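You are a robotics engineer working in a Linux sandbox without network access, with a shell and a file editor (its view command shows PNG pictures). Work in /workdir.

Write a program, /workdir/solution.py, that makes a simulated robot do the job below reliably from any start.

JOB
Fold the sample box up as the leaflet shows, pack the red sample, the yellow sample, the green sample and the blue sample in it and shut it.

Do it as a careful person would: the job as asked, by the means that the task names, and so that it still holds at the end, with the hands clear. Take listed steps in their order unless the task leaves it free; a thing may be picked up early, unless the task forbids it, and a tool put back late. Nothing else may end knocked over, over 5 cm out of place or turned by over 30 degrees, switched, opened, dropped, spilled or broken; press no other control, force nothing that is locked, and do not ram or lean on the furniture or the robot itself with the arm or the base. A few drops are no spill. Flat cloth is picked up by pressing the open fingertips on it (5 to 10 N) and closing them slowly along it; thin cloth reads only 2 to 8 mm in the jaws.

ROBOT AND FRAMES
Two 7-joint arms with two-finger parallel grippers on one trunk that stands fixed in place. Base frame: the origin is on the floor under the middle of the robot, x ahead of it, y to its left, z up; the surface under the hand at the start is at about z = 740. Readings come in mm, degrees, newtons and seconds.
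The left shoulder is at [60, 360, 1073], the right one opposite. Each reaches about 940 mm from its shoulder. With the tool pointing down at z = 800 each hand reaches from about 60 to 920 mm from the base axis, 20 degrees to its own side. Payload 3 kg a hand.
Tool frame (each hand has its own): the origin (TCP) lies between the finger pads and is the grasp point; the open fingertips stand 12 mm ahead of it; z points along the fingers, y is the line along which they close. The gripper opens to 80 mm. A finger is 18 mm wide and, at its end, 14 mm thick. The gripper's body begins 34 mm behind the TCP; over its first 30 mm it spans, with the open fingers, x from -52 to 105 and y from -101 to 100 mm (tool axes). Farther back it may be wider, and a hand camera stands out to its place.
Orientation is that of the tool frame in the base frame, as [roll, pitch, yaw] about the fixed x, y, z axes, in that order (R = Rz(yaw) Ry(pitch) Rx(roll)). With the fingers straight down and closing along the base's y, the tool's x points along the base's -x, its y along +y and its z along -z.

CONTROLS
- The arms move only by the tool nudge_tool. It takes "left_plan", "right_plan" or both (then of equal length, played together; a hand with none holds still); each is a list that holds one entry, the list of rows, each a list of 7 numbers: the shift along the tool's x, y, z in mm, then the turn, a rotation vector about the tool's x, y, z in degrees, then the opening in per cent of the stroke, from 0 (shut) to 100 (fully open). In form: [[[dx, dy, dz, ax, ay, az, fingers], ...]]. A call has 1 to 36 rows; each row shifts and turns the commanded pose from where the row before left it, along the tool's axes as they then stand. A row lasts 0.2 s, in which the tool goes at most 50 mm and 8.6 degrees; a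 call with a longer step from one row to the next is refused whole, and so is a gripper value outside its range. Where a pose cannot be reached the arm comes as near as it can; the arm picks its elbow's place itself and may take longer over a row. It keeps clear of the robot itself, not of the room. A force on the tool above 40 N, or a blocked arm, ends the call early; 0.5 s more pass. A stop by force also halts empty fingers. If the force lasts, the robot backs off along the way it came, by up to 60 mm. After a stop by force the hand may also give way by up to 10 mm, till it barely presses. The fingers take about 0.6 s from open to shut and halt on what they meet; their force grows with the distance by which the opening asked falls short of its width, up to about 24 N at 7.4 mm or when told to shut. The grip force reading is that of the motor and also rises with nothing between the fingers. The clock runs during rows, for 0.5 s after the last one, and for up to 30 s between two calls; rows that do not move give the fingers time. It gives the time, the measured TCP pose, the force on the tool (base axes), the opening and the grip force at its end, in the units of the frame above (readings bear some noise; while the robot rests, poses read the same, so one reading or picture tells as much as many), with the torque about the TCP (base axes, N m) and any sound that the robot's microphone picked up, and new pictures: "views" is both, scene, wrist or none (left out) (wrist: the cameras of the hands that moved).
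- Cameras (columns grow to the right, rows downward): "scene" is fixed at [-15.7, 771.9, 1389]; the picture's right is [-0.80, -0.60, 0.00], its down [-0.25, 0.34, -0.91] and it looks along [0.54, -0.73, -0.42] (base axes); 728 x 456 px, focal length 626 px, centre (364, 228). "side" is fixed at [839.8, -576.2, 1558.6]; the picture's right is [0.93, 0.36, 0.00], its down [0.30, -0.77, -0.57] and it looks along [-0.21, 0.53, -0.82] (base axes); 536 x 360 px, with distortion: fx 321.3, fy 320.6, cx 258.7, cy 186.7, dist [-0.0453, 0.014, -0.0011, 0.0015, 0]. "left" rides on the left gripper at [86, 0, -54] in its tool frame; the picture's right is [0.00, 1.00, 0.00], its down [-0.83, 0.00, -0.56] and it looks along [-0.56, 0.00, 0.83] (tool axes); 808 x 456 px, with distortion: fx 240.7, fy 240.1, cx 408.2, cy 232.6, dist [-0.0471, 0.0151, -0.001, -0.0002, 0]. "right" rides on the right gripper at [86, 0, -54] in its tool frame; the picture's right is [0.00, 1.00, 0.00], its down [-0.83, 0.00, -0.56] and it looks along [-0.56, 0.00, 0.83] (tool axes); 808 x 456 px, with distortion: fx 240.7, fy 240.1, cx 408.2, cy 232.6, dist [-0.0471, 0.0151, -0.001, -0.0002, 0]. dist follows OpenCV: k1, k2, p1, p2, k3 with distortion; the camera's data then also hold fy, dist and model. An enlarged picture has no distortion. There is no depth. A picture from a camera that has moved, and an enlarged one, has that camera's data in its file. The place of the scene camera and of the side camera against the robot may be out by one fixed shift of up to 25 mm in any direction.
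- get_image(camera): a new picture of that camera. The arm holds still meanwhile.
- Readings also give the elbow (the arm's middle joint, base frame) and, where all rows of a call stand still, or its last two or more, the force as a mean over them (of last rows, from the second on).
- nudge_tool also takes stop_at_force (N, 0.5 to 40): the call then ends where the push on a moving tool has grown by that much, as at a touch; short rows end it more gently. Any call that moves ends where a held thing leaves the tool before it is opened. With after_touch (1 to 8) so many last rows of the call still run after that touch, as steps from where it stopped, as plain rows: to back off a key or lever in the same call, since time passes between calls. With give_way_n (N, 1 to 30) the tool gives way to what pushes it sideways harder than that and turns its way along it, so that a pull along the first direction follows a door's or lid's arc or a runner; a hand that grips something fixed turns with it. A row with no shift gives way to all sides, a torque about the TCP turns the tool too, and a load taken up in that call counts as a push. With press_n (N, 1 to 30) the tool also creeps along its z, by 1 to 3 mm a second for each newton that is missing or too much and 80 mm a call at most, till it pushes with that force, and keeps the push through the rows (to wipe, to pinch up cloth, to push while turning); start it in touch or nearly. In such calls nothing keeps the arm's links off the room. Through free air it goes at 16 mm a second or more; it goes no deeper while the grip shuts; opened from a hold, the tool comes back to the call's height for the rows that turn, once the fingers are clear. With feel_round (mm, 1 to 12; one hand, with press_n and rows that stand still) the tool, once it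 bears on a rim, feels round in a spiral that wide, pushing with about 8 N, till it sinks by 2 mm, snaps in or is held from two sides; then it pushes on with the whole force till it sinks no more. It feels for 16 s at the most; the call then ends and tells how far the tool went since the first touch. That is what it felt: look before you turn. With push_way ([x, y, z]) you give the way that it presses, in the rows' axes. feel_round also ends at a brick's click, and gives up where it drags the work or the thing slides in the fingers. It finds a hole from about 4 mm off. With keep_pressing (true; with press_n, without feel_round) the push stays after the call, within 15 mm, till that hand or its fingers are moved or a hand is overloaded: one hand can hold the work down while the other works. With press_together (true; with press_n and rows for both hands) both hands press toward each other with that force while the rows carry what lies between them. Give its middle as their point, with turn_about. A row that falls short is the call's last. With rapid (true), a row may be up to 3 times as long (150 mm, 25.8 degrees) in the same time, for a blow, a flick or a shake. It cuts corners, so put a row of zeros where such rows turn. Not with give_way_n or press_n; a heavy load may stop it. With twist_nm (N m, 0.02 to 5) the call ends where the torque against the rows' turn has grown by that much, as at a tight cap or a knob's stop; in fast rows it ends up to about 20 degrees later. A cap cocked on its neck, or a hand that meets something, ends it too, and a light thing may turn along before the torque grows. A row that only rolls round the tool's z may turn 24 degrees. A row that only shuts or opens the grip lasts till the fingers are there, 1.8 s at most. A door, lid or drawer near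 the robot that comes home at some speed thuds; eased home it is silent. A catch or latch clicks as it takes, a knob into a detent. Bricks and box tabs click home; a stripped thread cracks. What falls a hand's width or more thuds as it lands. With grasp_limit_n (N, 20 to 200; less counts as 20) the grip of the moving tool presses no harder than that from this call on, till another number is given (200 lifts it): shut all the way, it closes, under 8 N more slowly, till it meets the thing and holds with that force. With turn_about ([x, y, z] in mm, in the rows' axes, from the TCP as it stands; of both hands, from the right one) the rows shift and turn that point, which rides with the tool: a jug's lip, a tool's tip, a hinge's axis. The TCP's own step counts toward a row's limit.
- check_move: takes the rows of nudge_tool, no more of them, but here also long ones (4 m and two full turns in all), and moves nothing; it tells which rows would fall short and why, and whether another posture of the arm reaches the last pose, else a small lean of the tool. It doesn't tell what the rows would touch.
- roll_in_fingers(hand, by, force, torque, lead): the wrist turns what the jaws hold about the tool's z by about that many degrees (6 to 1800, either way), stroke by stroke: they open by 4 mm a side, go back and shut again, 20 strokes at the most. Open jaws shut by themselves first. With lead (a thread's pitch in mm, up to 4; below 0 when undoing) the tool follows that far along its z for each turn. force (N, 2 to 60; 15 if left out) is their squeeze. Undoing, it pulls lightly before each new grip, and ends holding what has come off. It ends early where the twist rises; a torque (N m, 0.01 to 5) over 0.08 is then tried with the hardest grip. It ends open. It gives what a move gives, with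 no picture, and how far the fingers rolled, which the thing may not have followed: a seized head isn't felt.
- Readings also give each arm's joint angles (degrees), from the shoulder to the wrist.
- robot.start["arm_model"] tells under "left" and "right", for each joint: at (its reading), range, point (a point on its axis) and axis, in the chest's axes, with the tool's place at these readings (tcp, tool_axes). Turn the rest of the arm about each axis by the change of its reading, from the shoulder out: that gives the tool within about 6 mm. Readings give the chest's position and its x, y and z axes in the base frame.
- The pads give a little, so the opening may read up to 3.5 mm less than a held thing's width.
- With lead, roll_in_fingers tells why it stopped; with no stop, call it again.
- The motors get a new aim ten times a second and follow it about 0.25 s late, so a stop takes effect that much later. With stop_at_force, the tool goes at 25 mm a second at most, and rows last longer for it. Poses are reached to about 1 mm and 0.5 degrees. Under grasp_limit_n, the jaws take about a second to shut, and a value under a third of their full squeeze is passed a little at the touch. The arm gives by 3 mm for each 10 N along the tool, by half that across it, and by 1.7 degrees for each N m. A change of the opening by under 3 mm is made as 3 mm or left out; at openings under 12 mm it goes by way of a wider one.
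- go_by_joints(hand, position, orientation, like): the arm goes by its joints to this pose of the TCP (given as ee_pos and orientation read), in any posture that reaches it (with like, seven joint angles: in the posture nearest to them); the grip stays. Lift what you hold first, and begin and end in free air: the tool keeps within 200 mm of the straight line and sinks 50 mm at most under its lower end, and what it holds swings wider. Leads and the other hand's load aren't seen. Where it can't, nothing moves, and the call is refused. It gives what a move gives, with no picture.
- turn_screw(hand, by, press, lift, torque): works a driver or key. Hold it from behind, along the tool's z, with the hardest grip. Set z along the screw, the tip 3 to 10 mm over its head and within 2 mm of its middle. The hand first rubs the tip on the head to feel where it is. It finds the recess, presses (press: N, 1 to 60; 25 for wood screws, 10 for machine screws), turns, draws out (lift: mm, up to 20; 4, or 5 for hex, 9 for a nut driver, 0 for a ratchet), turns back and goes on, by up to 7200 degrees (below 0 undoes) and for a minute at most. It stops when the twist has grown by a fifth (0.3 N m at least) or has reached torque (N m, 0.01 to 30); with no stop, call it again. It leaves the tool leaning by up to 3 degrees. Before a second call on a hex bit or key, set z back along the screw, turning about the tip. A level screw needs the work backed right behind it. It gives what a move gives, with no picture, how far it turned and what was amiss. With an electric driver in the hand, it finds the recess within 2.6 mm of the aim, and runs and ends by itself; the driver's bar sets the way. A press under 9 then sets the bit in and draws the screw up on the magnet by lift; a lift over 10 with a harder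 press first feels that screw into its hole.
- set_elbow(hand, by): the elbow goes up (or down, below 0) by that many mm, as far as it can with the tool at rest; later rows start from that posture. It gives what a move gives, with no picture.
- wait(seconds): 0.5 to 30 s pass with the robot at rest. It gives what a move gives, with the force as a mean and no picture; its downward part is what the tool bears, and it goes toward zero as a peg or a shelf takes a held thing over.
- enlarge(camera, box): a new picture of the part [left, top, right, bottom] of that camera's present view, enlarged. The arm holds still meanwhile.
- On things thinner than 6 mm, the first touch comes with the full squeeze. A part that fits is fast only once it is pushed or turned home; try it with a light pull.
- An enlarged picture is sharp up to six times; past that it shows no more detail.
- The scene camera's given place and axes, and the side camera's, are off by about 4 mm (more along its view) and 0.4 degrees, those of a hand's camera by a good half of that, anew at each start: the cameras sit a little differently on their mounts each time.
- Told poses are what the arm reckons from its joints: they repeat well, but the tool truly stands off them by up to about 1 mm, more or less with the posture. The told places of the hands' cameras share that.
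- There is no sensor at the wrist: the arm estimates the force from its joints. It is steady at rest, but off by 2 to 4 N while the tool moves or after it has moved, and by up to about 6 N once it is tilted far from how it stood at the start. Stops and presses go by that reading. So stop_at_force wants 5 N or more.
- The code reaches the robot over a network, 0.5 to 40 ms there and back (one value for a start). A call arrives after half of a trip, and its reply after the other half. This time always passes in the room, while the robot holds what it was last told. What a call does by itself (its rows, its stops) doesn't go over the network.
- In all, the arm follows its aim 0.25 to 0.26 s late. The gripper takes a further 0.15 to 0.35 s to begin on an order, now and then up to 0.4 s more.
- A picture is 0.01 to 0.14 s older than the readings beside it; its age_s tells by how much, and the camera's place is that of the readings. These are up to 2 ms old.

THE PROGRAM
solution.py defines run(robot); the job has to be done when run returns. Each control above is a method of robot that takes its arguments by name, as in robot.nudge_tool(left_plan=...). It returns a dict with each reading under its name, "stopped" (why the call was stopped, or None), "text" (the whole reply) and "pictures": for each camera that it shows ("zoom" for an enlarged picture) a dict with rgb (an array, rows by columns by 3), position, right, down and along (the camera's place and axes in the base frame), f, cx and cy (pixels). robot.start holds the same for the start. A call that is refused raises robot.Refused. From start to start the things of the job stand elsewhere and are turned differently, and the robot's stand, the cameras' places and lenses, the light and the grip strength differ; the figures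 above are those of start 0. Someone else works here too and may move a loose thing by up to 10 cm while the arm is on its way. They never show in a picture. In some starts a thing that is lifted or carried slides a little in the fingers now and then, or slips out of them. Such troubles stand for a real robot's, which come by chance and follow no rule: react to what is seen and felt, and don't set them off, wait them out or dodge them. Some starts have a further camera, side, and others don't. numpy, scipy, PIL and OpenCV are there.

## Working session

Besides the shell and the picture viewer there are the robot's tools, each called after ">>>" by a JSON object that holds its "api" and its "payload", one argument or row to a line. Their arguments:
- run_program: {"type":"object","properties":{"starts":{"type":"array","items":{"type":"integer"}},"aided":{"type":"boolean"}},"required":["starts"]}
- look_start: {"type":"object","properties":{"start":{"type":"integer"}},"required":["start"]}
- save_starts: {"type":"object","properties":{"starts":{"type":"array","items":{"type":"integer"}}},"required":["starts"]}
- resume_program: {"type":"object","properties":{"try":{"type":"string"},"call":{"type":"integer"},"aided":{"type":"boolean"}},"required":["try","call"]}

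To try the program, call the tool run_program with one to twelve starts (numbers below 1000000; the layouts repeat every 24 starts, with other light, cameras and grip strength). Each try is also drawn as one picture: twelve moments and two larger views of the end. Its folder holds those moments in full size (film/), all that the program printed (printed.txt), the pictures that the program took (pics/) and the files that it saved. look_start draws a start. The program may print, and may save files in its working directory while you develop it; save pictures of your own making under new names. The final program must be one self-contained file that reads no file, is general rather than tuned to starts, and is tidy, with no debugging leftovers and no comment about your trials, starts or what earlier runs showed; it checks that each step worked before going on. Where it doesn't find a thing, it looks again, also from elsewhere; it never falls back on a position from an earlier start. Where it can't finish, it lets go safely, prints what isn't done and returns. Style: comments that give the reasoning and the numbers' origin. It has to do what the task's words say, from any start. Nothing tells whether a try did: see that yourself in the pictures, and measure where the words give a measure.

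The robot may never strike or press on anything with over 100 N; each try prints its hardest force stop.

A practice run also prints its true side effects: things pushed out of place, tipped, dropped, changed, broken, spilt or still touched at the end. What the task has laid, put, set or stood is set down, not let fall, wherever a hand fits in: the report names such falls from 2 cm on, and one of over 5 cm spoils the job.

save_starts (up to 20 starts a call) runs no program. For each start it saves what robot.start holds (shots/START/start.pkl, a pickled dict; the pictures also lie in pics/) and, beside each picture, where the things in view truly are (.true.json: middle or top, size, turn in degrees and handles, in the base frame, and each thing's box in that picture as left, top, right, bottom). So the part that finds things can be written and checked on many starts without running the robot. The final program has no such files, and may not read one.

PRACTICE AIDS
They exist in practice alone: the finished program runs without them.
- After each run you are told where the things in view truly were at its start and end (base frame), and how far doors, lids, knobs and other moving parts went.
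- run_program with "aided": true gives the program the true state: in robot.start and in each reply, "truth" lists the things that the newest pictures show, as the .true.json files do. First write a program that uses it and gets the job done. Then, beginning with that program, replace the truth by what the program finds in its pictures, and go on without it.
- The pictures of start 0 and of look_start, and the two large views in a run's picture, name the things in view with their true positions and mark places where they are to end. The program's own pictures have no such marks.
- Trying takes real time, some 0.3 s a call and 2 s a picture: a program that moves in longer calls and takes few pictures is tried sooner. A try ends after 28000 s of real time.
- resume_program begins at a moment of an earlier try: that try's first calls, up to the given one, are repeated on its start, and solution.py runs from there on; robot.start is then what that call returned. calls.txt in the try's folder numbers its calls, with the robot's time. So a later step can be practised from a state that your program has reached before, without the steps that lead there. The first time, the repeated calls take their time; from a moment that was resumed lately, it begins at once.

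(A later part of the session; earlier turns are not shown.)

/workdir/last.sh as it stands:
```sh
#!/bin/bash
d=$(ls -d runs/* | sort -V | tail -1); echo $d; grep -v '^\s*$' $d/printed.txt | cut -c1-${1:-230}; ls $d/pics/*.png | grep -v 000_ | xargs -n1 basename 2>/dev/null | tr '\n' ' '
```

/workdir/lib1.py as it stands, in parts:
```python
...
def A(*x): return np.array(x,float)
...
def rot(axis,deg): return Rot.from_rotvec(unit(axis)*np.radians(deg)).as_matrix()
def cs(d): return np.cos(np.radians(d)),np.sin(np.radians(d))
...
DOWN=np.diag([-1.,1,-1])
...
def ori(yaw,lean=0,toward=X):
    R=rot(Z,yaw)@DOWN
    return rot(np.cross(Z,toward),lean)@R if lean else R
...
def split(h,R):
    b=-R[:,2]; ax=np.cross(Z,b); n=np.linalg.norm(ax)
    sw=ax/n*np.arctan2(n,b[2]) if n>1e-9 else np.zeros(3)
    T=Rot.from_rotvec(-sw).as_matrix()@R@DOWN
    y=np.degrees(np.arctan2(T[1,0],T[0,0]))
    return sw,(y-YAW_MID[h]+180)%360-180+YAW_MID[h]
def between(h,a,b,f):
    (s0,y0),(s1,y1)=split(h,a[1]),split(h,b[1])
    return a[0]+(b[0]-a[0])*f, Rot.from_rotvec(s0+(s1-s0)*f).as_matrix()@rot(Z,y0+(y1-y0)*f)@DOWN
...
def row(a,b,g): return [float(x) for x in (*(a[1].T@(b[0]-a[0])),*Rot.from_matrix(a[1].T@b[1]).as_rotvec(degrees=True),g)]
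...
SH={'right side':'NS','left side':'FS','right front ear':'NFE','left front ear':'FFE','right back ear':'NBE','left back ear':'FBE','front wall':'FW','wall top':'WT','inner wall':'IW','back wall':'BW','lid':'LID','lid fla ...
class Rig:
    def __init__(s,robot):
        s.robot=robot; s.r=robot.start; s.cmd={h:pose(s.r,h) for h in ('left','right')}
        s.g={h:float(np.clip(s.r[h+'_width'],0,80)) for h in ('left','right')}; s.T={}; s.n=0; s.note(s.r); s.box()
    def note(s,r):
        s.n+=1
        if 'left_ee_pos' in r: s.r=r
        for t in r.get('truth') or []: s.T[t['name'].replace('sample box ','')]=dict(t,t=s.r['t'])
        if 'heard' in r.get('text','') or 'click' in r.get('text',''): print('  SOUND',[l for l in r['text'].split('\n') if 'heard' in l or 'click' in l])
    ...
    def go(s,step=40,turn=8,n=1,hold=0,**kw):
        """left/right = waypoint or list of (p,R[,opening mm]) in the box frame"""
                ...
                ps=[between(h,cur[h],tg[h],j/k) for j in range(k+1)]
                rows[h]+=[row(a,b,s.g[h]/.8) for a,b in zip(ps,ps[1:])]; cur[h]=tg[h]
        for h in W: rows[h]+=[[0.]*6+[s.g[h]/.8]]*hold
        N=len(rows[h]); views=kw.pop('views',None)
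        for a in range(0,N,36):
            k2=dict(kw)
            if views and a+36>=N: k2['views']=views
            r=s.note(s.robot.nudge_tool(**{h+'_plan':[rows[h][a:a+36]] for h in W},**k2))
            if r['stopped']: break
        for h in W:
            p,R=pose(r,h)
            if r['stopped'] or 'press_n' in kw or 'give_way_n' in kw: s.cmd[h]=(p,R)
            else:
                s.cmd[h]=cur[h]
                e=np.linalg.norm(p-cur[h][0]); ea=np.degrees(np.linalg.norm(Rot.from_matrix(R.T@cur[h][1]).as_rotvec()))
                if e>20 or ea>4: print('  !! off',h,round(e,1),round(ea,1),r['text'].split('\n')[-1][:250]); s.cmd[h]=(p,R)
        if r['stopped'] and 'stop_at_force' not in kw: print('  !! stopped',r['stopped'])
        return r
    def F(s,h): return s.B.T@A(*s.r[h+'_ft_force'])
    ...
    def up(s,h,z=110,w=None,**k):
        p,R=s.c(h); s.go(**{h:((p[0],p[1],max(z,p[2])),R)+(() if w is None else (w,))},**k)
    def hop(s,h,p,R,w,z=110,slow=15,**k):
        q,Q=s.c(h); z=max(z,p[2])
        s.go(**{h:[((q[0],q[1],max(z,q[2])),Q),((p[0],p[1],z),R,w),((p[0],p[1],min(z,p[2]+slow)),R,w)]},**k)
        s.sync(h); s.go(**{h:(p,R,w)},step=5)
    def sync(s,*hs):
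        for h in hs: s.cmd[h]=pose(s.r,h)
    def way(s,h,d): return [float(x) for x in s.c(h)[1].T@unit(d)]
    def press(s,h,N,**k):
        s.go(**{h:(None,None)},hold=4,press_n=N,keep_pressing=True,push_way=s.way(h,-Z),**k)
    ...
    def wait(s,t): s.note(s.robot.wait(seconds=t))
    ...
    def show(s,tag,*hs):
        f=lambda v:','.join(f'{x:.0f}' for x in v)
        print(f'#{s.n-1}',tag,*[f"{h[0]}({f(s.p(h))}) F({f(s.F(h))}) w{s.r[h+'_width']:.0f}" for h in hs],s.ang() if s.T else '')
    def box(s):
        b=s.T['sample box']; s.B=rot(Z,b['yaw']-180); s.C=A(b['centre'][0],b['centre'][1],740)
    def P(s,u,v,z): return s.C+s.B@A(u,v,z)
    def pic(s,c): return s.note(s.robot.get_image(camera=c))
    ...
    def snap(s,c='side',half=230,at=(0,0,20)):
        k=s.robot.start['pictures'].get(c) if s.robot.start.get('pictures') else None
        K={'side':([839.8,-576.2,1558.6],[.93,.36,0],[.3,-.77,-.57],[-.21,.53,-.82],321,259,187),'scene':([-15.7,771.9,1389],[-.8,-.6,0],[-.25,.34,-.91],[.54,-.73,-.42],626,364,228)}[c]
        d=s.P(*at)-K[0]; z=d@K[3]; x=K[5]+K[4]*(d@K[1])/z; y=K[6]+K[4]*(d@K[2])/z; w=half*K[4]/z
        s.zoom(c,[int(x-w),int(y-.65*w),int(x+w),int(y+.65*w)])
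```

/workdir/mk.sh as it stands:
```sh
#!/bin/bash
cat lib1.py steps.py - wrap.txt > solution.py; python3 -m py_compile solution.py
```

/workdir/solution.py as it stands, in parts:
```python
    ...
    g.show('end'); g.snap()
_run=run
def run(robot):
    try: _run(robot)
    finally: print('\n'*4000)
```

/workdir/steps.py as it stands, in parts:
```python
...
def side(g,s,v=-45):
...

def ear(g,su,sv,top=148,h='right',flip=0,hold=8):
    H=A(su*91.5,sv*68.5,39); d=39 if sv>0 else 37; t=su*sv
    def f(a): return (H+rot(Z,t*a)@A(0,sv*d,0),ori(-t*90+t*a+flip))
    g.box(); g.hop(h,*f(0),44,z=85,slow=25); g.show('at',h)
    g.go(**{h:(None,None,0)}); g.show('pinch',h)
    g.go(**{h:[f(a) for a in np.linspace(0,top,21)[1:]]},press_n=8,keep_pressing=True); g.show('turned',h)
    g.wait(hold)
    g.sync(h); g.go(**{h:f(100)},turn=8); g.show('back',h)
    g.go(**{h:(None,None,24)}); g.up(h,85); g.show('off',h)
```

```bash
cd /workdir; ./last.sh
```

```text
runs/022_start0
  !! off right 23.2 0.7 chest axes: [[1.0, 0.0, 0.0], [0.0, 1.0, 0.0], [0.0, 0.0, 1.0]]
  !! off right 36.2 0.7 chest axes: [[1.0, 0.0, 0.0], [0.0, 1.0, -0.0001], [0.0, 0.0001, 1.0]]
#2 at r(-90,104,75) F(-0,-0,-1) w44 NS74 FS81 NFE1 FFE-1 FBE-1 |606,-167,1 y177 t0
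#3 pinch r(-90,105,75) F(-1,0,-1) w0 NS74 FS81 NFE1 FFE-1 FBE-1 |606,-167,1 y177 t0
#4 turned r(-68,38,15) F(4,0,8) w0 NS70 FS80 NFE-1 FFE-1 FBE-1 |530,-233,1 y144 t0
#6 back r(-55,61,34) F(-0,-2,-2) w0 NS70 FS80 NFE-1 FFE-1 FBE-1 |529,-230,9 y143 t17
#8 off r(-56,60,80) F(-2,-2,-0) w24 NS70 FS80 NFE-1 FFE-1 |412,-204,-168 y104 t63
  SOUND ['heard: thud, thud']
#10 at r(91,107,39) F(2,-1,-1) w44  |610,-319,-739 y77 t0
#11 pinch r(91,107,39) F(2,-1,-1) w0  |610,-319,-739 y77 t0
#13 turned r(70,35,-6) F(2,1,-2) w0  |610,-319,-739 y77 t0
#15 back r(52,62,40) F(1,-0,-4) w0  |610,-319,-739 y77 t0
#17 off r(53,61,85) F(1,1,-4) w24  |610,-319,-739 y77 t0
#19 at r(-91,-106,39) F(1,-1,-1) w44  |610,-319,-739 y77 t0
#20 pinch r(-91,-105,39) F(1,-2,-1) w0  |610,-319,-739 y77 t0
  !! stopped stopped in row 10 (right hand): the force on the tool passed its limit at 40 N (the readings are from after the stop); the commanded pose is now the measured one
#21 turned r(-60,-87,13) F(2,1,-3) w5  |610,-319,-739 y77 t0
#24 back r(-55,-62,37) F(1,1,-4) w0  |610,-319,-739 y77 t0
#26 off r(-55,-63,82) F(1,-1,-0) w24  |610,-319,-739 y77 t0
#28 at r(92,-105,39) F(1,-0,-1) w44  |610,-319,-739 y77 t0
#29 pinch r(91,-105,39) F(1,-1,-1) w0  |610,-319,-739 y77 t0
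  !! stopped stopped in row 11 (right hand): the force on the tool passed its limit at 45 N (the readings are from after the stop); the commanded pose is now the measured one
#30 turned r(58,-84,13) F(4,-2,0) w0  |610,-319,-739 y77 t0
#33 back r(54,-62,37) F(1,-3,-2) w0  |610,-319,-739 y77 t0
#35 off r(55,-62,83) F(1,-0,-3) w24  |610,-319,-739 y77 t0
#37 end  |610,-319,-739 y77 t0
096_zoom.png 
```

```bash
cd /workdir; python3 - <<'E'
s=open('lib1.py').read()
s=s.replace("""print('  !! off',h,round(e,1),round(ea,1),r['text'].split('\\n')[-1][:250]); s.cmd[h]=(p,R)""","""raise Stop(f'off {h} {e:.0f} {ea:.0f}')""")
s=s.replace("""            if r['stopped']: break
""","""            ex=[l for l in r['text'].split('\\n') if not l.startswith(('t:','left_','right_','chest','stops so','left joints','right joints','heard','truth')) and l.strip()]
            if ex and not r['stopped']: print('  TXT',ex)
            if r['stopped']: break
""")
s=s.replace("class Rig:","class Stop(Exception): pass\nclass Rig:")
s=s.replace("""print('  !! stopped',r['stopped'])""","""s.show('STOP',*W); raise Stop(r['stopped'])""")
s+='''    def park(s,h):
        sg=1 if h=='left' else -1
        s.up(h,150); s.go(**{h:(s.B.T@(A(450,sg*400,980)-s.C),s.B.T@DOWN)}); s.sync(h)
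'''
open('lib1.py','w').write(s)
open('wrap.txt','w').write('''_run=run
def run(robot):
    try: _run(robot)
    except Stop as e:
        print('ABORT',e)
        try: robot.enlarge(camera='side',box=[120,60,380,240])
        except Exception: pass
    finally: print('\\n'*4000)
''')
E
./mk.sh <<'E'
def run(robot):
    g=Rig(robot); g.park('left')
    for su,sv in ((-1,1),(1,1),(-1,-1),(1,-1)): ear(g,su,sv)
    g.go(right=((0,-200,200),ori(60)))
    g.show('end'); g.snap()
E
```

```text
(no output)
```

>>> {"api": "resume_program", "payload": {
  "try": "runs/021_start0",
  "call": 34,
  "aided": true
}}

```text
start 0: the program ran to its end; ended at 128 s after 15 calls; force stops 1, the hardest at 40 N; side effects: sample box on the floor; picture: runs/023_start0/film.png
truly, at the start (base frame, mm): sample box middle [660.0, -165.0, 741.0], turned 176.0 degrees; red sample middle [561.0, 61.0, 755.0], turned 115.0 degrees; sample box inside top [660.0, -167.0, 743.0], turned 176.0 degrees; yellow sample middle [805.0, 85.0, 755.0], turned 39.0 degrees; green sample middle [733.0, 71.0, 755.0], turned -105.0 degrees; blue sample middle [659.0, 139.0, 755.0], turned -146.0 degrees; sample box back wall middle [653.0, -260.0, 741.0], turned to -0.0 degrees (shut 90.0, open 0.0); sample box right back ear middle [540.0, -251.0, 741.0], turned to 0.0 degrees (shut 90.0, open 0.0); sample box lid middle [647.0, -348.0, 741.0], turned to 0.0 degrees (shut 90.0, open 0.0); sample box right lid wing middle [543.0, -344.0, 741.0], turned to 0.0 degrees (shut 90.0, open 0.0); sample box right side middle [546.0, -158.0, 741.0], turned to 0.0 degrees (shut 90.0, open 0.0); sample box left back ear middle [767.0, -267.0, 741.0], turned to 0.0 degrees (shut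 90.0, open 0.0); sample box lid flap middle [641.0, -433.0, 741.0], turned to 0.0 degrees (shut 90.0, open 0.0); sample box left lid wing middle [751.0, -358.0, 741.0], turned to 0.0 degrees (shut 90.0, open 0.0); sample box left side middle [774.0, -173.0, 741.0], turned to 0.0 degrees (shut 90.0, open 0.0); sample box front wall middle [667.0, -71.0, 741.0], turned to -0.0 degrees (shut 90.0, open 0.0)
truly, at the end (base frame, mm): sample box middle [543.0, -342.0, 2.0], turned 16.0 degrees; red sample middle [561.0, 61.0, 755.0], turned 115.0 degrees; yellow sample middle [805.0, 85.0, 755.0], turned 39.0 degrees; green sample middle [733.0, 71.0, 755.0], turned -105.0 degrees; blue sample middle [659.0, 139.0, 755.0], turned -146.0 degrees; blue bonnet middle [413.0, 390.0, 770.0], turned 90.0 degrees; piston needle middle [397.0, 310.0, 772.0], turned 90.0 degrees; piston needle middle [397.0, 260.0, 772.0], turned 90.0 degrees; valve seat middle [333.0, 385.0, 752.0], turned 90.0 degrees; valve spring middle [349.0, 310.0, 760.0], turned 90.0 degrees; valve seat middle [333.0, 443.0, 752.0], turned 90.0 degrees; valve spring middle [349.0, 260.0, 760.0], turned 90.0 degrees; piston needle middle [397.0, 210.0, 772.0], turned 90.0 degrees; needle stand middle [373.0, 260.0, 757.0], turned -90.0 degrees; paint strainer middle [333.0, 560.0, 766.0], turned 90.0 degrees; valve spring middle [349.0, 210.0, 760.0], turned 90.0 degrees
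truly, parts that move: sample box back wall turns from 90 (shut) to 0 (open) degrees: -0 at the start, -2.1 to -0 on the way, -2.1 at the end; sample box right back ear turns from 90 (shut) to 0 (open) degrees: 0 at the start, 0 to 0 on the way, 0 at the end; sample box lid turns from 90 (shut) to 0 (open) degrees: 0 at the start, 0 to 0 on the way, 0 at the end; sample box right lid wing turns from 90 (shut) to 0 (open) degrees: 0 at the start, 0 to 0 on the way, 0 at the end; sample box right side turns from 90 (shut) to 0 (open) degrees: 0 at the start, 0 to 92.1 on the way, 74.2 at the end; sample box left back ear turns from 90 (shut) to 0 (open) degrees: 0 at the start, -0.9 to 0 on the way, -0.9 at the end; sample box lid flap turns from 90 (shut) to 0 (open) degrees: 0 at the start, 0 to 0 on the way, 0 at the end; sample box left lid wing turns from 90 (shut) to 0 (open) degrees: 0 at the start, 0 to 0 on the way, 0 at the end
```

```bash
cd /workdir; ./last.sh
```

```text
runs/023_start0
#4 at r(-92,107,39) F(-0,-2,-2) w44 NS74 FS81 NFE1 FFE-1 |606,-167,1 y177 t0
#5 pinch r(-92,108,40) F(0,-2,-0) w3 NS90 FS80 NFE-1 FFE-1 FW1 BW-1 |604,-169,2 y176 t1
#6 turned r(-69,37,39) F(-0,-0,6) w3 NS92 FS80 NFE42 FFE-1 FW1 BW-1 |425,-155,2 y71 t1
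#8 back r(-53,60,39) F(1,-4,8) w3 NS91 FS80 NFE33 FFE-1 FW2 BW-1 |483,-204,3 y110 t2
#10 off r(-55,61,80) F(1,-1,-1) w25 NS74 FS80 NFE22 FFE-1 FW-2 WT-1 IW-1 |437,-100,-79 y71 t51
  SOUND ['heard: thud, thud']
#12 at r(91,107,39) F(-0,-0,-1) w44  |543,-342,-739 y16 t0
#13 pinch r(91,108,39) F(0,-0,-2) w0  |543,-342,-739 y16 t0
#14 STOP r(56,87,12) F(1,-1,-1) w1  |543,-342,-739 y16 t0
ABORT stopped in row 10 (right hand): the force on the tool passed its limit at 40 N (the readings are from after the stop); the commanded pose is now the measured one
066_zoom.png 
```

```bash
cd /workdir
python3 - <<'E'
s=open('steps.py').read()
s=s[:s.index('def ear(')]
s+='''
def ear(g,su,sv,h,R,top=145,hold=8):
    H=A(su*91.5,sv*68.5,36); t=su*sv
    def f(a,gap=0):
        e=rot(Z,t*a)@A(0,sv,0); n=rot(Z,t*a)@A(su,0,0)
        c=max((R@A(x,y,12) for x in (-8.75,8.75) for y in (-13.2,13.2)),key=lambda q:-q@n)
        return (H+e*36+n*(1.5+gap-c@n),R)
    g.box(); g.hop(h,*f(0,22),0,z=90,slow=20); g.show('at',h)
    g.go(**{h:[f(a) for a in np.linspace(0,top,16)]},step=10); g.show('turned',h)
    g.wait(hold); g.show('held',h)
    g.go(**{h:[f(a) for a in np.linspace(top,70,6)]},step=15); g.up(h,90); g.show('off',h)
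def ears(g):
    g.hop('left',(-55,148,18),ori(-30,15,A(-.87,.5,0)),0); g.press('left',15); g.show('hold','left')
    ear(g,1,-1,'right',ori(90)); ear(g,-1,-1,'right',ori(90))
    ear(g,1,1,'right',ori(150,10,A(.87,-.5,0)))
    g.up('left',100)
    g.hop('right',(20,-150,17),ori(90),80); g.press('right',15); g.show('hold','right')
    g.sync('left'); ear(g,-1,1,'left',ori(-90))
'''
open('steps.py','w').write(s)
E
./mk.sh <<'E'
def run(robot):
    g=Rig(robot); ears(g)
    g.show('end'); g.snap()
E
```

```text
(no output)
```

>>> {"api": "resume_program", "payload": {
  "try": "runs/021_start0",
  "call": 34,
  "aided": true
}}

```text
start 0: the program ran to its end; ended at 103 s after 7 calls; force stops 1, the hardest at 54 N; side effects: sample box roll is still touched; sample box inner is still touched; sample box left back ear is still touched; picture: runs/024_start0/film.png
truly, at the start (base frame, mm): sample box middle [660.0, -165.0, 741.0], turned 176.0 degrees; red sample middle [561.0, 61.0, 755.0], turned 115.0 degrees; sample box inside top [660.0, -167.0, 743.0], turned 176.0 degrees; yellow sample middle [805.0, 85.0, 755.0], turned 39.0 degrees; green sample middle [733.0, 71.0, 755.0], turned -105.0 degrees; blue sample middle [659.0, 139.0, 755.0], turned -146.0 degrees; sample box back wall middle [653.0, -260.0, 741.0], turned to -0.0 degrees (shut 90.0, open 0.0); sample box right back ear middle [540.0, -251.0, 741.0], turned to 0.0 degrees (shut 90.0, open 0.0); sample box lid middle [647.0, -348.0, 741.0], turned to 0.0 degrees (shut 90.0, open 0.0); sample box right lid wing middle [543.0, -344.0, 741.0], turned to 0.0 degrees (shut 90.0, open 0.0); sample box right side middle [546.0, -158.0, 741.0], turned to 0.0 degrees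 (shut 90.0, open 0.0); sample box left back ear middle [767.0, -267.0, 741.0], turned to 0.0 degrees (shut 90.0, open 0.0); sample box lid flap middle [641.0, -433.0, 741.0], turned to 0.0 degrees (shut 90.0, open 0.0); sample box left lid wing middle [751.0, -358.0, 741.0], turned to 0.0 degrees (shut 90.0, open 0.0); sample box left side middle [774.0, -173.0, 741.0], turned to 0.0 degrees (shut 90.0, open 0.0); sample box front wall middle [667.0, -71.0, 741.0], turned to -0.0 degrees (shut 90.0, open 0.0)
truly, at the end (base frame, mm): sample box middle [604.0, -145.0, 742.0], turned -179.0 degrees; red sample middle [561.0, 61.0, 755.0], turned 115.0 degrees; sample box inside top [604.0, -147.0, 743.0], turned -179.0 degrees; yellow sample middle [805.0, 85.0, 755.0], turned 39.0 degrees; green sample middle [733.0, 71.0, 755.0], turned -105.0 degrees; blue sample middle [659.0, 139.0, 755.0], turned -146.0 degrees; sample box left back ear middle [673.0, -215.0, 765.0], turned to 82.6 degrees (shut 90.0, open 0.0); sample box inner wall middle [601.0, 0.0, 741.0], turned to 0.1 degrees (shut 90.0, open 0.0); sample box wall top middle [602.0, -25.0, 742.0], turned to -0.1 degrees (shut 90.0, open 0.0); sample box front wall middle [602.0, -51.0, 742.0], turned to 0.0 degrees (shut 90.0, open 0.0); sample box back wall middle [606.0, -239.0, 742.0], turned to -0.0 degrees (shut 90.0, open 0.0); sample box right front ear middle [505.0, -50.0, 763.0], turned to 0.7 degrees (shut 90.0, open 0.0); sample box left side middle [697.0, -143.0, 764.0], turned to 87.0 degrees (shut 90.0, open 0.0); sample box left lid wing middle [712.0, -329.0, 742.0], turned to 0.1 degrees (shut 90.0, open 0.0); sample box lid middle [608.0, -328.0, 742.0], turned to 0.0 degrees (shut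 90.0, open 0.0); sample box left front ear middle [695.0, -46.0, 764.0], turned to -0.9 degrees (shut 90.0, open 0.0)
truly, parts that move: sample box back wall turns from 90 (shut) to 0 (open) degrees: -0 at the start, -0 to -0 on the way, -0 at the end; sample box right back ear turns from 90 (shut) to 0 (open) degrees: 0 at the start, 0 to 0 on the way, 0 at the end; sample box lid turns from 90 (shut) to 0 (open) degrees: 0 at the start, 0 to 0 on the way, 0 at the end; sample box right lid wing turns from 90 (shut) to 0 (open) degrees: 0 at the start, 0 to 0 on the way, 0 at the end; sample box right side turns from 90 (shut) to 0 (open) degrees: 0 at the start, 0 to 74.2 on the way, 74.2 at the end; sample box left back ear turns from 90 (shut) to 0 (open) degrees: 0 at the start, -0.9 to 83.1 on the way, 82.6 at the end; sample box lid flap turns from 90 (shut) to 0 (open) degrees: 0 at the start, 0 to 0 on the way, 0 at the end; sample box left lid wing turns from 90 (shut) to 0 (open) degrees: 0 at the start, 0 to 0.1 on the way, 0.1 at the end
```

```bash
cd /workdir; ./last.sh
```

```text
runs/024_start0
#3 hold l(-54,147,17) F(-3,3,14) w0 NS74 FS81 NFE1 FFE-1 |606,-167,1 y177 t0
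#5 at r(128,-104,36) F(-1,-2,-1) w0 NS74 FS81 NFE1 FBE-1 |606,-167,1 y177 t0
#6 STOP r(58,-61,38) F(1,0,0) w0 FS87 NFE1 FFE-1 FBE83 |604,-146,1 y-179 t0
ABORT stopped in row 18 (left hand): the force on the tool passed its limit at 54 N (the readings are from after the stop); the commanded pose is now the measured one
056_zoom.png 
```

View /workdir/runs/024_start0/pics/056_zoom.png

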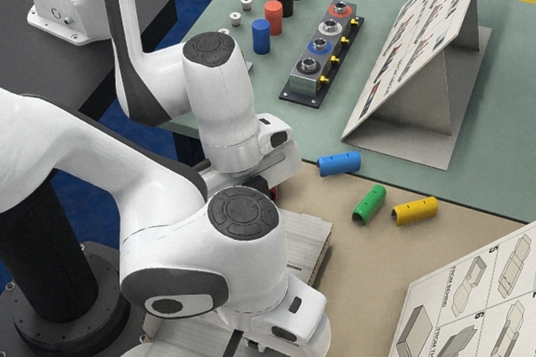

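```bash
cd /workdir; ls runs/024_start0/film; python3 -c "
from PIL import Image
im=Image.open('runs/024_start0/film.png'); print(im.size)"
```

```text
00_88s.png
01_88s.png
02_93s.png
03_93s.png
04_93s.png
05_93s.png
06_103s.png
07_103s.png
08_103s.png
09_103s.png
10_103s.png
11_103s.png
(1280, 1000)
```

```bash
cd /workdir; ./mk.sh <<'E'
def run(robot):
    g=Rig(robot); g.press('left',15)
    su,sv,h,R=1,-1,'right',ori(90)
    H=A(su*91.5,sv*68.5,36); t=su*sv
    def f(a,gap=0):
        e=rot(Z,t*a)@A(0,sv,0); n=rot(Z,t*a)@A(su,0,0)
        c=max((R@A(x,y,12) for x in (-8.75,8.75) for y in (-13.2,13.2)),key=lambda q:-q@n)
        return (H+e*36+n*(1.5+gap-c@n),R)
    for a in (0,15,30,45,60,70,78,84,90,96,102,110,120):
        g.go(right=f(a),step=5); g.show(f'a{a}','right')
        if a in (60,90): g.pic('right')
        if np.linalg.norm(g.F('right'))>14: break
    g.pic('right')
E
```

```text
(no output)
```

>>> {"api": "resume_program", "payload": {
  "try": "runs/024_start0",
  "call": 39,
  "aided": true
}}

```text
start 0: the program ran to its end; ended at 107 s after 9 calls; force stops 0; side effects: sample box inner is still touched; sample box left back ear is still touched; picture: runs/025_start0/film.png
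truly, at the start (base frame, mm): sample box middle [660.0, -165.0, 741.0], turned 176.0 degrees; red sample middle [561.0, 61.0, 755.0], turned 115.0 degrees; sample box inside top [660.0, -167.0, 743.0], turned 176.0 degrees; yellow sample middle [805.0, 85.0, 755.0], turned 39.0 degrees; green sample middle [733.0, 71.0, 755.0], turned -105.0 degrees; blue sample middle [659.0, 139.0, 755.0], turned -146.0 degrees; sample box back wall middle [653.0, -260.0, 741.0], turned to -0.0 degrees (shut 90.0, open 0.0); sample box right back ear middle [540.0, -251.0, 741.0], turned to 0.0 degrees (shut 90.0, open 0.0); sample box lid middle [647.0, -348.0, 741.0], turned to 0.0 degrees (shut 90.0, open 0.0); sample box right lid wing middle [543.0, -344.0, 741.0], turned to 0.0 degrees (shut 90.0, open 0.0); sample box right side middle [546.0, -158.0, 741.0], turned to 0.0 degrees (shut 90.0, open 0.0); sample box left back ear middle [767.0, -267.0, 741.0], turned to 0.0 degrees (shut 90.0, open 0.0); sample box lid flap middle [641.0, -433.0, 741.0], turned to 0.0 degrees (shut 90.0, open 0.0); sample box left lid wing middle [751.0, -358.0, 741.0], turned to 0.0 degrees (shut 90.0, open 0.0); sample box left side middle [774.0, -173.0, 741.0], turned to 0.0 degrees (shut 90.0, open 0.0); sample box front wall middle [667.0, -71.0, 741.0], turned to -0.0 degrees (shut 90.0, open 0.0)
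truly, at the end (base frame, mm): sample box middle [598.0, -169.0, 744.0], turned 174.0 degrees; red sample middle [561.0, 61.0, 755.0], turned 115.0 degrees; sample box inside top [598.0, -170.0, 746.0], turned 174.0 degrees; yellow sample middle [805.0, 85.0, 755.0], turned 39.0 degrees; green sample middle [733.0, 71.0, 755.0], turned -105.0 degrees; blue sample middle [659.0, 139.0, 755.0], turned -146.0 degrees; sample box left back ear middle [658.0, -258.0, 766.0], turned to 51.1 degrees (shut 90.0, open 0.0); sample box inner wall middle [613.0, -24.0, 741.0], turned to 0.1 degrees (shut 90.0, open 0.0); sample box wall top middle [610.0, -49.0, 741.0], turned to -0.1 degrees (shut 90.0, open 0.0); sample box right front ear middle [511.0, -62.0, 762.0], turned to 0.7 degrees (shut 90.0, open 0.0); sample box front wall middle [608.0, -75.0, 741.0], turned to 2.2 degrees (shut 90.0, open 0.0); sample box back wall middle [589.0, -262.0, 744.0], turned to -9.2 degrees (shut 90.0, open 0.0); sample box left side middle [686.0, -176.0, 767.0], turned to 99.1 degrees (shut 90.0, open 0.0); sample box left lid wing middle [684.0, -364.0, 742.0], turned to 0.0 degrees (shut 90.0, open 0.0); sample box lid middle [580.0, -351.0, 741.0], turned to 7.0 degrees (shut 90.0, open 0.0); sample box left front ear middle [696.0, -80.0, 763.0], turned to -0.9 degrees (shut 90.0, open 0.0)
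truly, parts that move: sample box back wall turns from 90 (shut) to 0 (open) degrees: -0 at the start, -9.2 to -0 on the way, -9.2 at the end; sample box right back ear turns from 90 (shut) to 0 (open) degrees: 0 at the start, 0 to 0 on the way, 0 at the end; sample box lid turns from 90 (shut) to 0 (open) degrees: 0 at the start, 0 to 7 on the way, 7 at the end; sample box right lid wing turns from 90 (shut) to 0 (open) degrees: 0 at the start, 0 to 0 on the way, 0 at the end; sample box right side turns from 90 (shut) to 0 (open) degrees: 0 at the start, 0 to 74.2 on the way, 74.2 at the end; sample box left back ear turns from 90 (shut) to 0 (open) degrees: 0 at the start, -0.9 to 51.1 on the way, 51.1 at the end; sample box lid flap turns from 90 (shut) to 0 (open) degrees: 0 at the start, 0 to 0 on the way, 0 at the end; sample box left lid wing turns from 90 (shut) to 0 (open) degrees: 0 at the start, 0 to 0 on the way, 0 at the end
```

```bash
cd /workdir; ./last.sh
```

```text
runs/025_start0
#2 a0 r(106,-105,36) F(2,-2,0) w0 NS74 FS90 NFE1 FBE7 |606,-167,1 y177 t0
#3 a15 r(98,-108,36) F(2,-2,-1) w0 FS97 NFE1 FFE-1 FBE11 |606,-167,1 y177 t0
#4 a30 r(89,-109,36) F(2,-3,-1) w0 FS97 NFE1 FFE-1 FBE21 BW-1 |604,-168,1 y176 t0
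#5 a45 r(79,-108,37) F(2,-5,0) w0 FS98 NFE1 FFE-1 FBE34 FW1 BW-3 LID2 |602,-169,1 y176 t1
#6 a60 r(71,-104,38) F(5,-11,3) w0 FS99 NFE1 FFE-1 FBE45 FW2 BW-6 LID5 |600,-169,2 y175 t2
#8 a70 r(66,-101,39) F(8,-15,5) w0 FS99 NFE1 FFE-1 FBE51 FW2 BW-9 LID7 |598,-169,3 y174 t2
063_right.png 065_right.png 
```

```bash
cd /workdir; python3 - <<'E'
s=open('steps.py').read()
s=s.replace("return (H+e*36+n*(1.5+gap-c@n),R)","return (H+e*37+n*(1.5+gap-c@n)+Z*np.interp(a,[0,70,110,150],[-7,10,10,4]),R)")
s=s.replace("""    g.go(**{h:[f(a) for a in np.linspace(0,top,16)]},step=10); g.show('turned',h)
""","""    if trace:
        for a in (0,15,30,45,60,75,90,105,120,135,top):
            g.go(**{h:f(a)},step=5); g.show(f'a{a}',h)
    else: g.go(**{h:[f(a) for a in np.linspace(0,top,16)]},step=10); g.show('turned',h)
""").replace("top=145,hold=8):","top=145,hold=8,trace=0):").replace("ear(g,1,-1,'right',ori(90));","ear(g,1,-1,'right',ori(90),trace=1);")
open('steps.py','w').write(s)
E
./mk.sh <<'E'
def run(robot):
    g=Rig(robot); ears(g)
    g.show('end'); g.snap()
E
```

```text
(no output)
```

>>> {"api": "resume_program", "payload": {
  "try": "runs/021_start0",
  "call": 34,
  "aided": true
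}}

```text
start 0: the program ran to its end; ended at 187 s after 42 calls; force stops 0; side effects: sample box lid is still touched; picture: runs/026_start0/film.png
truly, at the start (base frame, mm): sample box middle [660.0, -165.0, 741.0], turned 176.0 degrees; red sample middle [561.0, 61.0, 755.0], turned 115.0 degrees; sample box inside top [660.0, -167.0, 743.0], turned 176.0 degrees; yellow sample middle [805.0, 85.0, 755.0], turned 39.0 degrees; green sample middle [733.0, 71.0, 755.0], turned -105.0 degrees; blue sample middle [659.0, 139.0, 755.0], turned -146.0 degrees; sample box back wall middle [653.0, -260.0, 741.0], turned to -0.0 degrees (shut 90.0, open 0.0); sample box right back ear middle [540.0, -251.0, 741.0], turned to 0.0 degrees (shut 90.0, open 0.0); sample box lid middle [647.0, -348.0, 741.0], turned to 0.0 degrees (shut 90.0, open 0.0); sample box right lid wing middle [543.0, -344.0, 741.0], turned to 0.0 degrees (shut 90.0, open 0.0); sample box right side middle [546.0, -158.0, 741.0], turned to 0.0 degrees (shut 90.0, open 0.0); sample box left back ear middle [767.0, -267.0, 741.0], turned to 0.0 degrees (shut 90.0, open 0.0); sample box lid flap middle [641.0, -433.0, 741.0], turned to 0.0 degrees (shut 90.0, open 0.0); sample box left lid wing middle [751.0, -358.0, 741.0], turned to 0.0 degrees (shut 90.0, open 0.0); sample box left side middle [774.0, -173.0, 741.0], turned to 0.0 degrees (shut 90.0, open 0.0); sample box front wall middle [667.0, -71.0, 741.0], turned to -0.0 degrees (shut 90.0, open 0.0)
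truly, at the end (base frame, mm): sample box middle [608.0, -167.0, 742.0], turned 177.0 degrees; red sample middle [561.0, 61.0, 755.0], turned 115.0 degrees; sample box inside top [608.0, -169.0, 743.0], turned 177.0 degrees; yellow sample middle [805.0, 85.0, 755.0], turned 39.0 degrees; green sample middle [733.0, 71.0, 755.0], turned -105.0 degrees; blue sample middle [659.0, 139.0, 755.0], turned -146.0 degrees; sample box lid middle [600.0, -350.0, 741.0], turned to 0.0 degrees (shut 90.0, open 0.0); sample box back wall middle [604.0, -261.0, 741.0], turned to -0.0 degrees (shut 90.0, open 0.0); sample box right front ear middle [539.0, -91.0, 772.0], turned to 81.4 degrees (shut 90.0, open 0.0); sample box left lid wing middle [704.0, -358.0, 742.0], turned to 0.0 degrees (shut 90.0, open 0.0); sample box left back ear middle [677.0, -239.0, 769.0], turned to 89.1 degrees (shut 90.0, open 0.0); sample box front wall middle [613.0, -73.0, 742.0], turned to 0.0 degrees (shut 90.0, open 0.0); sample box wall top middle [614.0, -47.0, 742.0], turned to -0.0 degrees (shut 90.0, open 0.0); sample box inner wall middle [615.0, -22.0, 742.0], turned to 0.2 degrees (shut 90.0, open 0.0); sample box lid flap middle [596.0, -435.0, 741.0], turned to 0.0 degrees (shut 90.0, open 0.0); sample box right side middle [509.0, -162.0, 763.0], turned to 70.3 degrees (shut 90.0, open 0.0)
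truly, parts that move: sample box back wall turns from 90 (shut) to 0 (open) degrees: -0 at the start, -3.6 to 0.1 on the way, -0 at the end; sample box right back ear turns from 90 (shut) to 0 (open) degrees: 0 at the start, 0 to 147.2 on the way, 87 at the end; sample box lid turns from 90 (shut) to 0 (open) degrees: 0 at the start, -0.1 to 0.1 on the way, 0 at the end; sample box right lid wing turns from 90 (shut) to 0 (open) degrees: 0 at the start, 0 to 0 on the way, 0 at the end; sample box right side turns from 90 (shut) to 0 (open) degrees: 0 at the start, 0 to 78.4 on the way, 70.3 at the end; sample box left back ear turns from 90 (shut) to 0 (open) degrees: 0 at the start, -0.9 to 150.6 on the way, 89.1 at the end; sample box lid flap turns from 90 (shut) to 0 (open) degrees: 0 at the start, 0 to 0 on the way, 0 at the end; sample box left lid wing turns from 90 (shut) to 0 (open) degrees: 0 at the start, 0 to 0 on the way, 0 at the end
```

```bash
cd /workdir; ./last.sh
```

```text
runs/026_start0
#3 hold l(-54,147,17) F(-3,3,14) w0 NS74 FS81 NFE1 FFE-1 |606,-167,1 y177 t0
#5 at r(128,-105,29) F(1,-2,-1) w0 NS74 FS81 NFE1 FBE-1 |606,-167,1 y177 t0
#6 a0 r(107,-106,29) F(1,-2,0) w0 FS94 NFE1 FFE-1 FBE9 |606,-167,1 y177 t0
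#7 a15 r(98,-108,32) F(1,-2,-0) w0 FS98 NFE1 FFE-1 FBE12 |606,-168,1 y177 t0
#8 a30 r(88,-110,36) F(2,-3,-0) w0 FS100 NFE1 FFE-1 FBE20 BW-2 |604,-169,2 y176 t1
#9 a45 r(78,-108,39) F(2,-2,-0) w0 FS98 NFE1 FFE-1 FBE36 FW1 BW-4 |601,-169,4 y175 t2
#10 a60 r(68,-102,43) F(1,-2,-1) w0 FS92 NFE1 FFE-1 FBE56 FW1 BW-3 |601,-170,4 y175 t2
#11 a75 r(59,-92,46) F(1,-3,-1) w0 NS74 FS89 NFE1 FBE76 FW1 BW-2 |601,-170,3 y175 t1
#12 a90 r(55,-79,45) F(2,-3,-1) w0 NS74 FS88 NFE1 FBE102 FW1 BW-2 |601,-170,2 y175 t1
#13 a105 r(52,-72,45) F(1,-2,-1) w0 NS74 FS88 NFE1 FBE119 FW1 BW-1 |601,-170,2 y175 t1
#14 a120 r(51,-65,44) F(1,-2,-2) w0 NS74 FS85 NFE1 FBE131 |601,-170,1 y175 t0
#15 a135 r(53,-55,42) F(1,-1,-1) w0 FS82 NFE1 FFE-1 FBE143 |601,-170,1 y175 t0
#16 a145 r(56,-49,40) F(2,-1,-1) w0 NS74 FS79 NFE1 FFE-1 FBE151 |601,-170,1 y175 t0
#17 held r(56,-49,40) F(2,-0,-1) w0 NS74 FS79 NFE1 FFE-1 FBE150 |601,-170,1 y175 t0
#19 off r(61,-95,89) F(-2,-2,-1) w0 NS74 FS74 NFE1 FBE89 |601,-170,1 y175 t0
#21 at r(-128,-106,29) F(-1,1,0) w0 NS74 NFE1 FFE-1 |601,-170,1 y175 t0
#22 turned r(-56,-49,40) F(-0,-0,-1) w0 NS75 NFE1 NBE147 FBE89 |608,-168,1 y177 t0
#23 held r(-56,-48,40) F(0,-0,-1) w0 NS75 NFE1 NBE147 FBE89 |608,-168,1 y177 t0
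#25 off r(-62,-95,89) F(2,-2,-1) w0 NS68 NFE1 NBE87 FBE89 |608,-168,1 y177 t0
#27 at r(131,105,29) F(-1,-3,-1) w0 NS68 FS74 NFE1 FFE-1 NBE87 FBE89 |608,-168,1 y177 t0
#28 turned r(63,43,40) F(0,2,-1) w0 NS68 FS84 NFE1 FFE145 NBE87 FBE89 |607,-168,1 y177 t0
#29 held r(62,43,41) F(0,2,-2) w0 NS68 FS82 NFE1 FFE143 NBE87 FBE89 |607,-168,1 y177 t0
#31 off r(61,96,90) F(-0,-2,-0) w0 NS68 FS76 NFE1 FFE84 NBE87 FBE89 |607,-168,1 y177 t0
#35 hold r(20,-150,15) F(-7,-4,16) w79 NFE1 NBE87 FBE89 |607,-167,1 y177 t0
#37 at l(-129,105,29) F(1,2,-0) w0 NS68 NFE1 NBE87 FBE89 |607,-167,1 y177 t0
#38 turned l(-56,48,41) F(0,2,-1) w0 NS78 NFE139 NBE87 FBE89 |608,-167,1 y177 t0
#39 held l(-56,48,41) F(0,2,-1) w0 NS78 NFE139 FBE89 |608,-167,1 y177 t0
#41 off l(-61,94,89) F(1,1,-2) w0 NS70 NFE81 FBE89 |608,-167,1 y177 t0
#41 end NS70 NFE81 FBE89 |608,-167,1 y177 t0
100_zoom.png 
```

```bash
cd /workdir
./mk.sh <<'E'
def run(robot):
    g=Rig(robot); g.B=np.eye(3); g.C=A(560,-60,900)
    g.go(right=((0,-300,0),ori(90))); 
    first=True
    for ly,ll in ((-90,0),(-90,20),(0,0)):
        g.go(left=((0,0,0),ori(ly,ll,Y))); g.sync('left','right')
        for ry,rl,du,dz in ((90,0,0,0),(90,20,0,0),(0,0,0,0),(0,15,0,0),(90,0,140,0),(0,0,100,0),(90,0,0,-60),(-90,0,0,0)):
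            R=ori(ry,rl,-Y)
            ps=[g.cmd['right']]+[between('right',g.cmd['right'],(g.P(du,-260,dz),R),f) for f in (.33,.66,1)]+[(g.P(du,v,dz),R) for v in range(-252,0,8)]
            r=robot.check_move(right_plan=[[row(a,b,0) for a,b in zip(ps,ps[1:])]])
            if first: print({k:v for k,v in r.items() if k!='truth'}); first=False
            print((ly,ll),(ry,rl,du,dz),r['text'][:200].replace('\n',' / '))
E
```

```text
(no output)
```

>>> {"api": "run_program", "payload": {
  "starts": [0],
  "aided": true
}}

```text
start 0: the program ran to its end; ended at 11 s after 28 calls; force stops 0; side effects: none; picture: runs/027_start0/film.png
truly, at the start (base frame, mm): sample box middle [660.0, -165.0, 741.0], turned 176.0 degrees; red sample middle [561.0, 61.0, 755.0], turned 115.0 degrees; sample box inside top [660.0, -167.0, 743.0], turned 176.0 degrees; yellow sample middle [805.0, 85.0, 755.0], turned 39.0 degrees; green sample middle [733.0, 71.0, 755.0], turned -105.0 degrees; blue sample middle [659.0, 139.0, 755.0], turned -146.0 degrees; sample box back wall middle [653.0, -260.0, 741.0], turned to -0.0 degrees (shut 90.0, open 0.0); sample box right back ear middle [540.0, -251.0, 741.0], turned to 0.0 degrees (shut 90.0, open 0.0); sample box lid middle [647.0, -348.0, 741.0], turned to 0.0 degrees (shut 90.0, open 0.0); sample box right lid wing middle [543.0, -344.0, 741.0], turned to 0.0 degrees (shut 90.0, open 0.0); sample box right side middle [546.0, -158.0, 741.0], turned to 0.0 degrees (shut 90.0, open 0.0); sample box left back ear middle [767.0, -267.0, 741.0], turned to 0.0 degrees (shut 90.0, open 0.0); sample box lid flap middle [641.0, -433.0, 741.0], turned to 0.0 degrees (shut 90.0, open 0.0); sample box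 left lid wing middle [751.0, -358.0, 741.0], turned to 0.0 degrees (shut 90.0, open 0.0); sample box left side middle [774.0, -173.0, 741.0], turned to 0.0 degrees (shut 90.0, open 0.0); sample box front wall middle [667.0, -71.0, 741.0], turned to -0.0 degrees (shut 90.0, open 0.0)
truly, at the end (base frame, mm): sample box middle [660.0, -165.0, 741.0], turned 176.0 degrees; red sample middle [561.0, 61.0, 755.0], turned 115.0 degrees; sample box inside top [660.0, -167.0, 743.0], turned 176.0 degrees; yellow sample middle [805.0, 85.0, 755.0], turned 39.0 degrees; green sample middle [733.0, 71.0, 755.0], turned -105.0 degrees; blue sample middle [659.0, 139.0, 755.0], turned -146.0 degrees; sample box right front ear middle [553.0, -61.0, 741.0], turned to -0.0 degrees (shut 90.0, open 0.0); sample box right lid wing middle [543.0, -344.0, 741.0], turned to 0.0 degrees (shut 90.0, open 0.0); sample box lid middle [647.0, -348.0, 741.0], turned to 0.0 degrees (shut 90.0, open 0.0); sample box right side middle [546.0, -158.0, 741.0], turned to 0.0 degrees (shut 90.0, open 0.0); sample box front wall middle [667.0, -71.0, 741.0], turned to -0.0 degrees (shut 90.0, open 0.0); sample box lid flap middle [641.0, -433.0, 741.0], turned to 0.0 degrees (shut 90.0, open 0.0); sample box wall top middle [668.0, -46.0, 741.0], turned to -0.0 degrees (shut 90.0, open 0.0); sample box right back ear middle [540.0, -251.0, 741.0], turned to 0.0 degrees (shut 90.0, open 0.0); sample box inner wall middle [670.0, -20.0, 741.0], turned to 0.0 degrees (shut 90.0, open 0.0); sample box back wall middle [653.0, -260.0, 741.0], turned to -0.0 degrees (shut 90.0, open 0.0)
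truly, parts that move: sample box back wall turns from 90 (shut) to 0 (open) degrees: -0 at the start, -0 to -0 on the way, -0 at the end; sample box right back ear turns from 90 (shut) to 0 (open) degrees: 0 at the start, 0 to 0 on the way, 0 at the end; sample box lid turns from 90 (shut) to 0 (open) degrees: 0 at the start, 0 to 0 on the way, 0 at the end; sample box right lid wing turns from 90 (shut) to 0 (open) degrees: 0 at the start, 0 to 0 on the way, 0 at the end; sample box right side turns from 90 (shut) to 0 (open) degrees: 0 at the start, 0 to 0 on the way, 0 at the end; sample box left back ear turns from 90 (shut) to 0 (open) degrees: 0 at the start, 0 to 0 on the way, 0 at the end; sample box lid flap turns from 90 (shut) to 0 (open) degrees: 0 at the start, 0 to 0 on the way, 0 at the end; sample box left lid wing turns from 90 (shut) to 0 (open) degrees: 0 at the start, 0 to 0 on the way, 0 at the end
```

```bash
cd /workdir; ./last.sh 900 | head -5
```

```text
runs/027_start0
{'stopped': None, 'text': 'right hand would fall short: row 25, 26, 27, 28, 29, 30, 31, 32, 33, 34, 35 (row 25: the arm would meet the other arm; short by 8.0 mm and 0.0 degrees; no clear posture reaches the last pose from here)', 'right hand would fall short': 'row 25, 26, 27, 28, 29, 30, 31, 32, 33, 34, 35 (row 25: the arm would meet the other arm; short by 8.0 mm and 0.0 degrees; no clear posture reaches the last pose from here)', 'pictures': {}}
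(-90, 0) (90, 0, 0, 0) right hand would fall short: row 25, 26, 27, 28, 29, 30, 31, 32, 33, 34, 35 (row 25: the arm would meet the other arm; short by 8.0 mm and 0.0 degrees; no clear posture reaches the last pose from here
(-90, 0) (90, 20, 0, 0) right hand would fall short: row 31, 32, 33, 34, 35 (row 31: the arm would meet the other arm; short by 7.0 mm and 0.0 degrees; no clear posture reaches the last pose from here; it does with the tool 
(-90, 0) (0, 0, 0, 0) right hand would fall short: row 25, 26, 27, 28, 29, 30, 31, 32, 33, 34, 35 (row 25: the arm would meet the other arm; short by 8.0 mm and 0.0 degrees; no clear posture reaches the last pose from here
```

```bash
cd /workdir; grep '^(' runs/027_start0/printed.txt | python3 -c "
import sys,re
for l in sys.stdin:
    m=re.search(r'\(row (\d+): ([^;]*)',l); print(l[:l.index(')',12)+1], -252+8*(int(m.group(1))-4)+8 if m else 'free', m.group(2) if m else '')"
```

```text
(-90, 0) (90, 0, 0, 0) -76 the arm would meet the other arm
(-90, 0) (90, 20, 0, 0) -28 the arm would meet the other arm
(-90, 0) (0, 0, 0, 0) -76 the arm would meet the other arm
(-90, 0) (0, 15, 0, 0) -36 the arm would meet the other arm
(-90, 0) (90, 0, 140, 0) -68 the arm would meet the other arm
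(-90, 0) (0, 0, 100, 0) -68 the arm would meet the other arm
(-90, 0) (90, 0, 0, -60) -76 the arm would meet the other arm
(-90, 0) (-90, 0, 0, 0) -116 the arm would meet the other arm
(-90, 20) (90, 0, 0, 0) -28 the arm would meet the other arm
(-90, 20) (90, 20, 0, 0) free 
(-90, 20) (0, 0, 0, 0) -28 the arm would meet the other arm
(-90, 20) (0, 15, 0, 0) free 
(-90, 20) (90, 0, 140, 0) free 
(-90, 20) (0, 0, 100, 0) free 
(-90, 20) (90, 0, 0, -60) -52 the arm would meet the other arm
(-90, 20) (-90, 0, 0, 0) -84 the arm would meet the other arm
(0, 0) (90, 0, 0, 0) -76 the arm would meet the other arm
(0, 0) (90, 20, 0, 0) -28 the arm would meet the other arm
(0, 0) (0, 0, 0, 0) -76 the arm would meet the other arm
(0, 0) (0, 15, 0, 0) -36 the arm would meet the other arm
(0, 0) (90, 0, 140, 0) -68 the arm would meet the other arm
(0, 0) (0, 0, 100, 0) -68 the arm would meet the other arm
(0, 0) (90, 0, 0, -60) -140 the arm would meet the other arm
(0, 0) (-90, 0, 0, 0) -124 the arm would meet the other arm
```

```bash
cd /workdir
cat >> steps.py <<'E'
def front_up(g):
    g.up('right',100); g.hop('left',(0,200,90),ori(0),0); g.hop('right',(0,-22,18),ori(90),80); g.press('right',20); g.show('hold','right'); g.box()
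    R=ori(0); f=lambda dv,z:((0,71.5+dv+13.2,z+12.6),R)
    g.hop('left',*f(101,0),0,z=60)
    k=dict(press_n=8,push_way=g.way('left',-Y),keep_pressing=True)
    g.go(left=(None,None),hold=6,**k); g.show('push','left')
    p=g.c('left')[0]
    g.go(left=[(p+94.7*A(0,cs(a)[0]-1,cs(a)[1]),None) for a in range(2,51,2)],hold=10,**k); g.show('arc','left')
    g.go(left=[f(85,95),f(112,70),f(112,40)],step=10); g.show('off','left'); g.sync('left')
    g.go(left=[f(110,10),f(80,14),f(60,30)],step=8); g.show('a','left')
    g.go(left=[f(42,40)],step=5); g.show('b','left')
    f=lambda dv,z:((0,71.5+dv+53.2,z+12.6),R,80)
    g.go(left=[f(42,42)],step=12); g.show('c','left')
    g.go(left=[f(20,50)],step=5); g.show('d','left')
    g.go(left=[f(2,52)],step=5); g.show('e','left')
    g.wait(6)
    g.go(left=[f(30,60),f(70,90)],step=10); g.show('off','left')
def roll(g,u=0):
    g.hop('right',(0,-140,18),ori(90),80); g.press('right',20); g.show('hold','right'); g.box()
    R=ori(0); w=28; f=lambda v,z:((u,v+13.2+w/2,z+12),R,w)
    g.hop('left',*f(145,64),z=100)
    for q in ((110,66),(90,80),(74,86),(62,82),(50,74),(40,63),(35,50),(34,40),(34,30),(34,20),(34,13)):
        g.go(left=f(*q),step=5); g.show(str(q),'left')
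    g.pic('left')
    for w in (20,14,0):
        g.go(left=((u,73+2-max(w,13)/2,25),R,w),hold=3); g.show(f'w{w}','left')
    print(g.r['left_gripper_force'])
    g.go(left=(None,None,24)); g.show('open','left'); g.up('left',100); g.show('off','left'); g.pic('left')
E
./mk.sh <<'E'
def run(robot):
    g=Rig(robot); front_up(g); roll(g)
E
```

```text
(no output)
```

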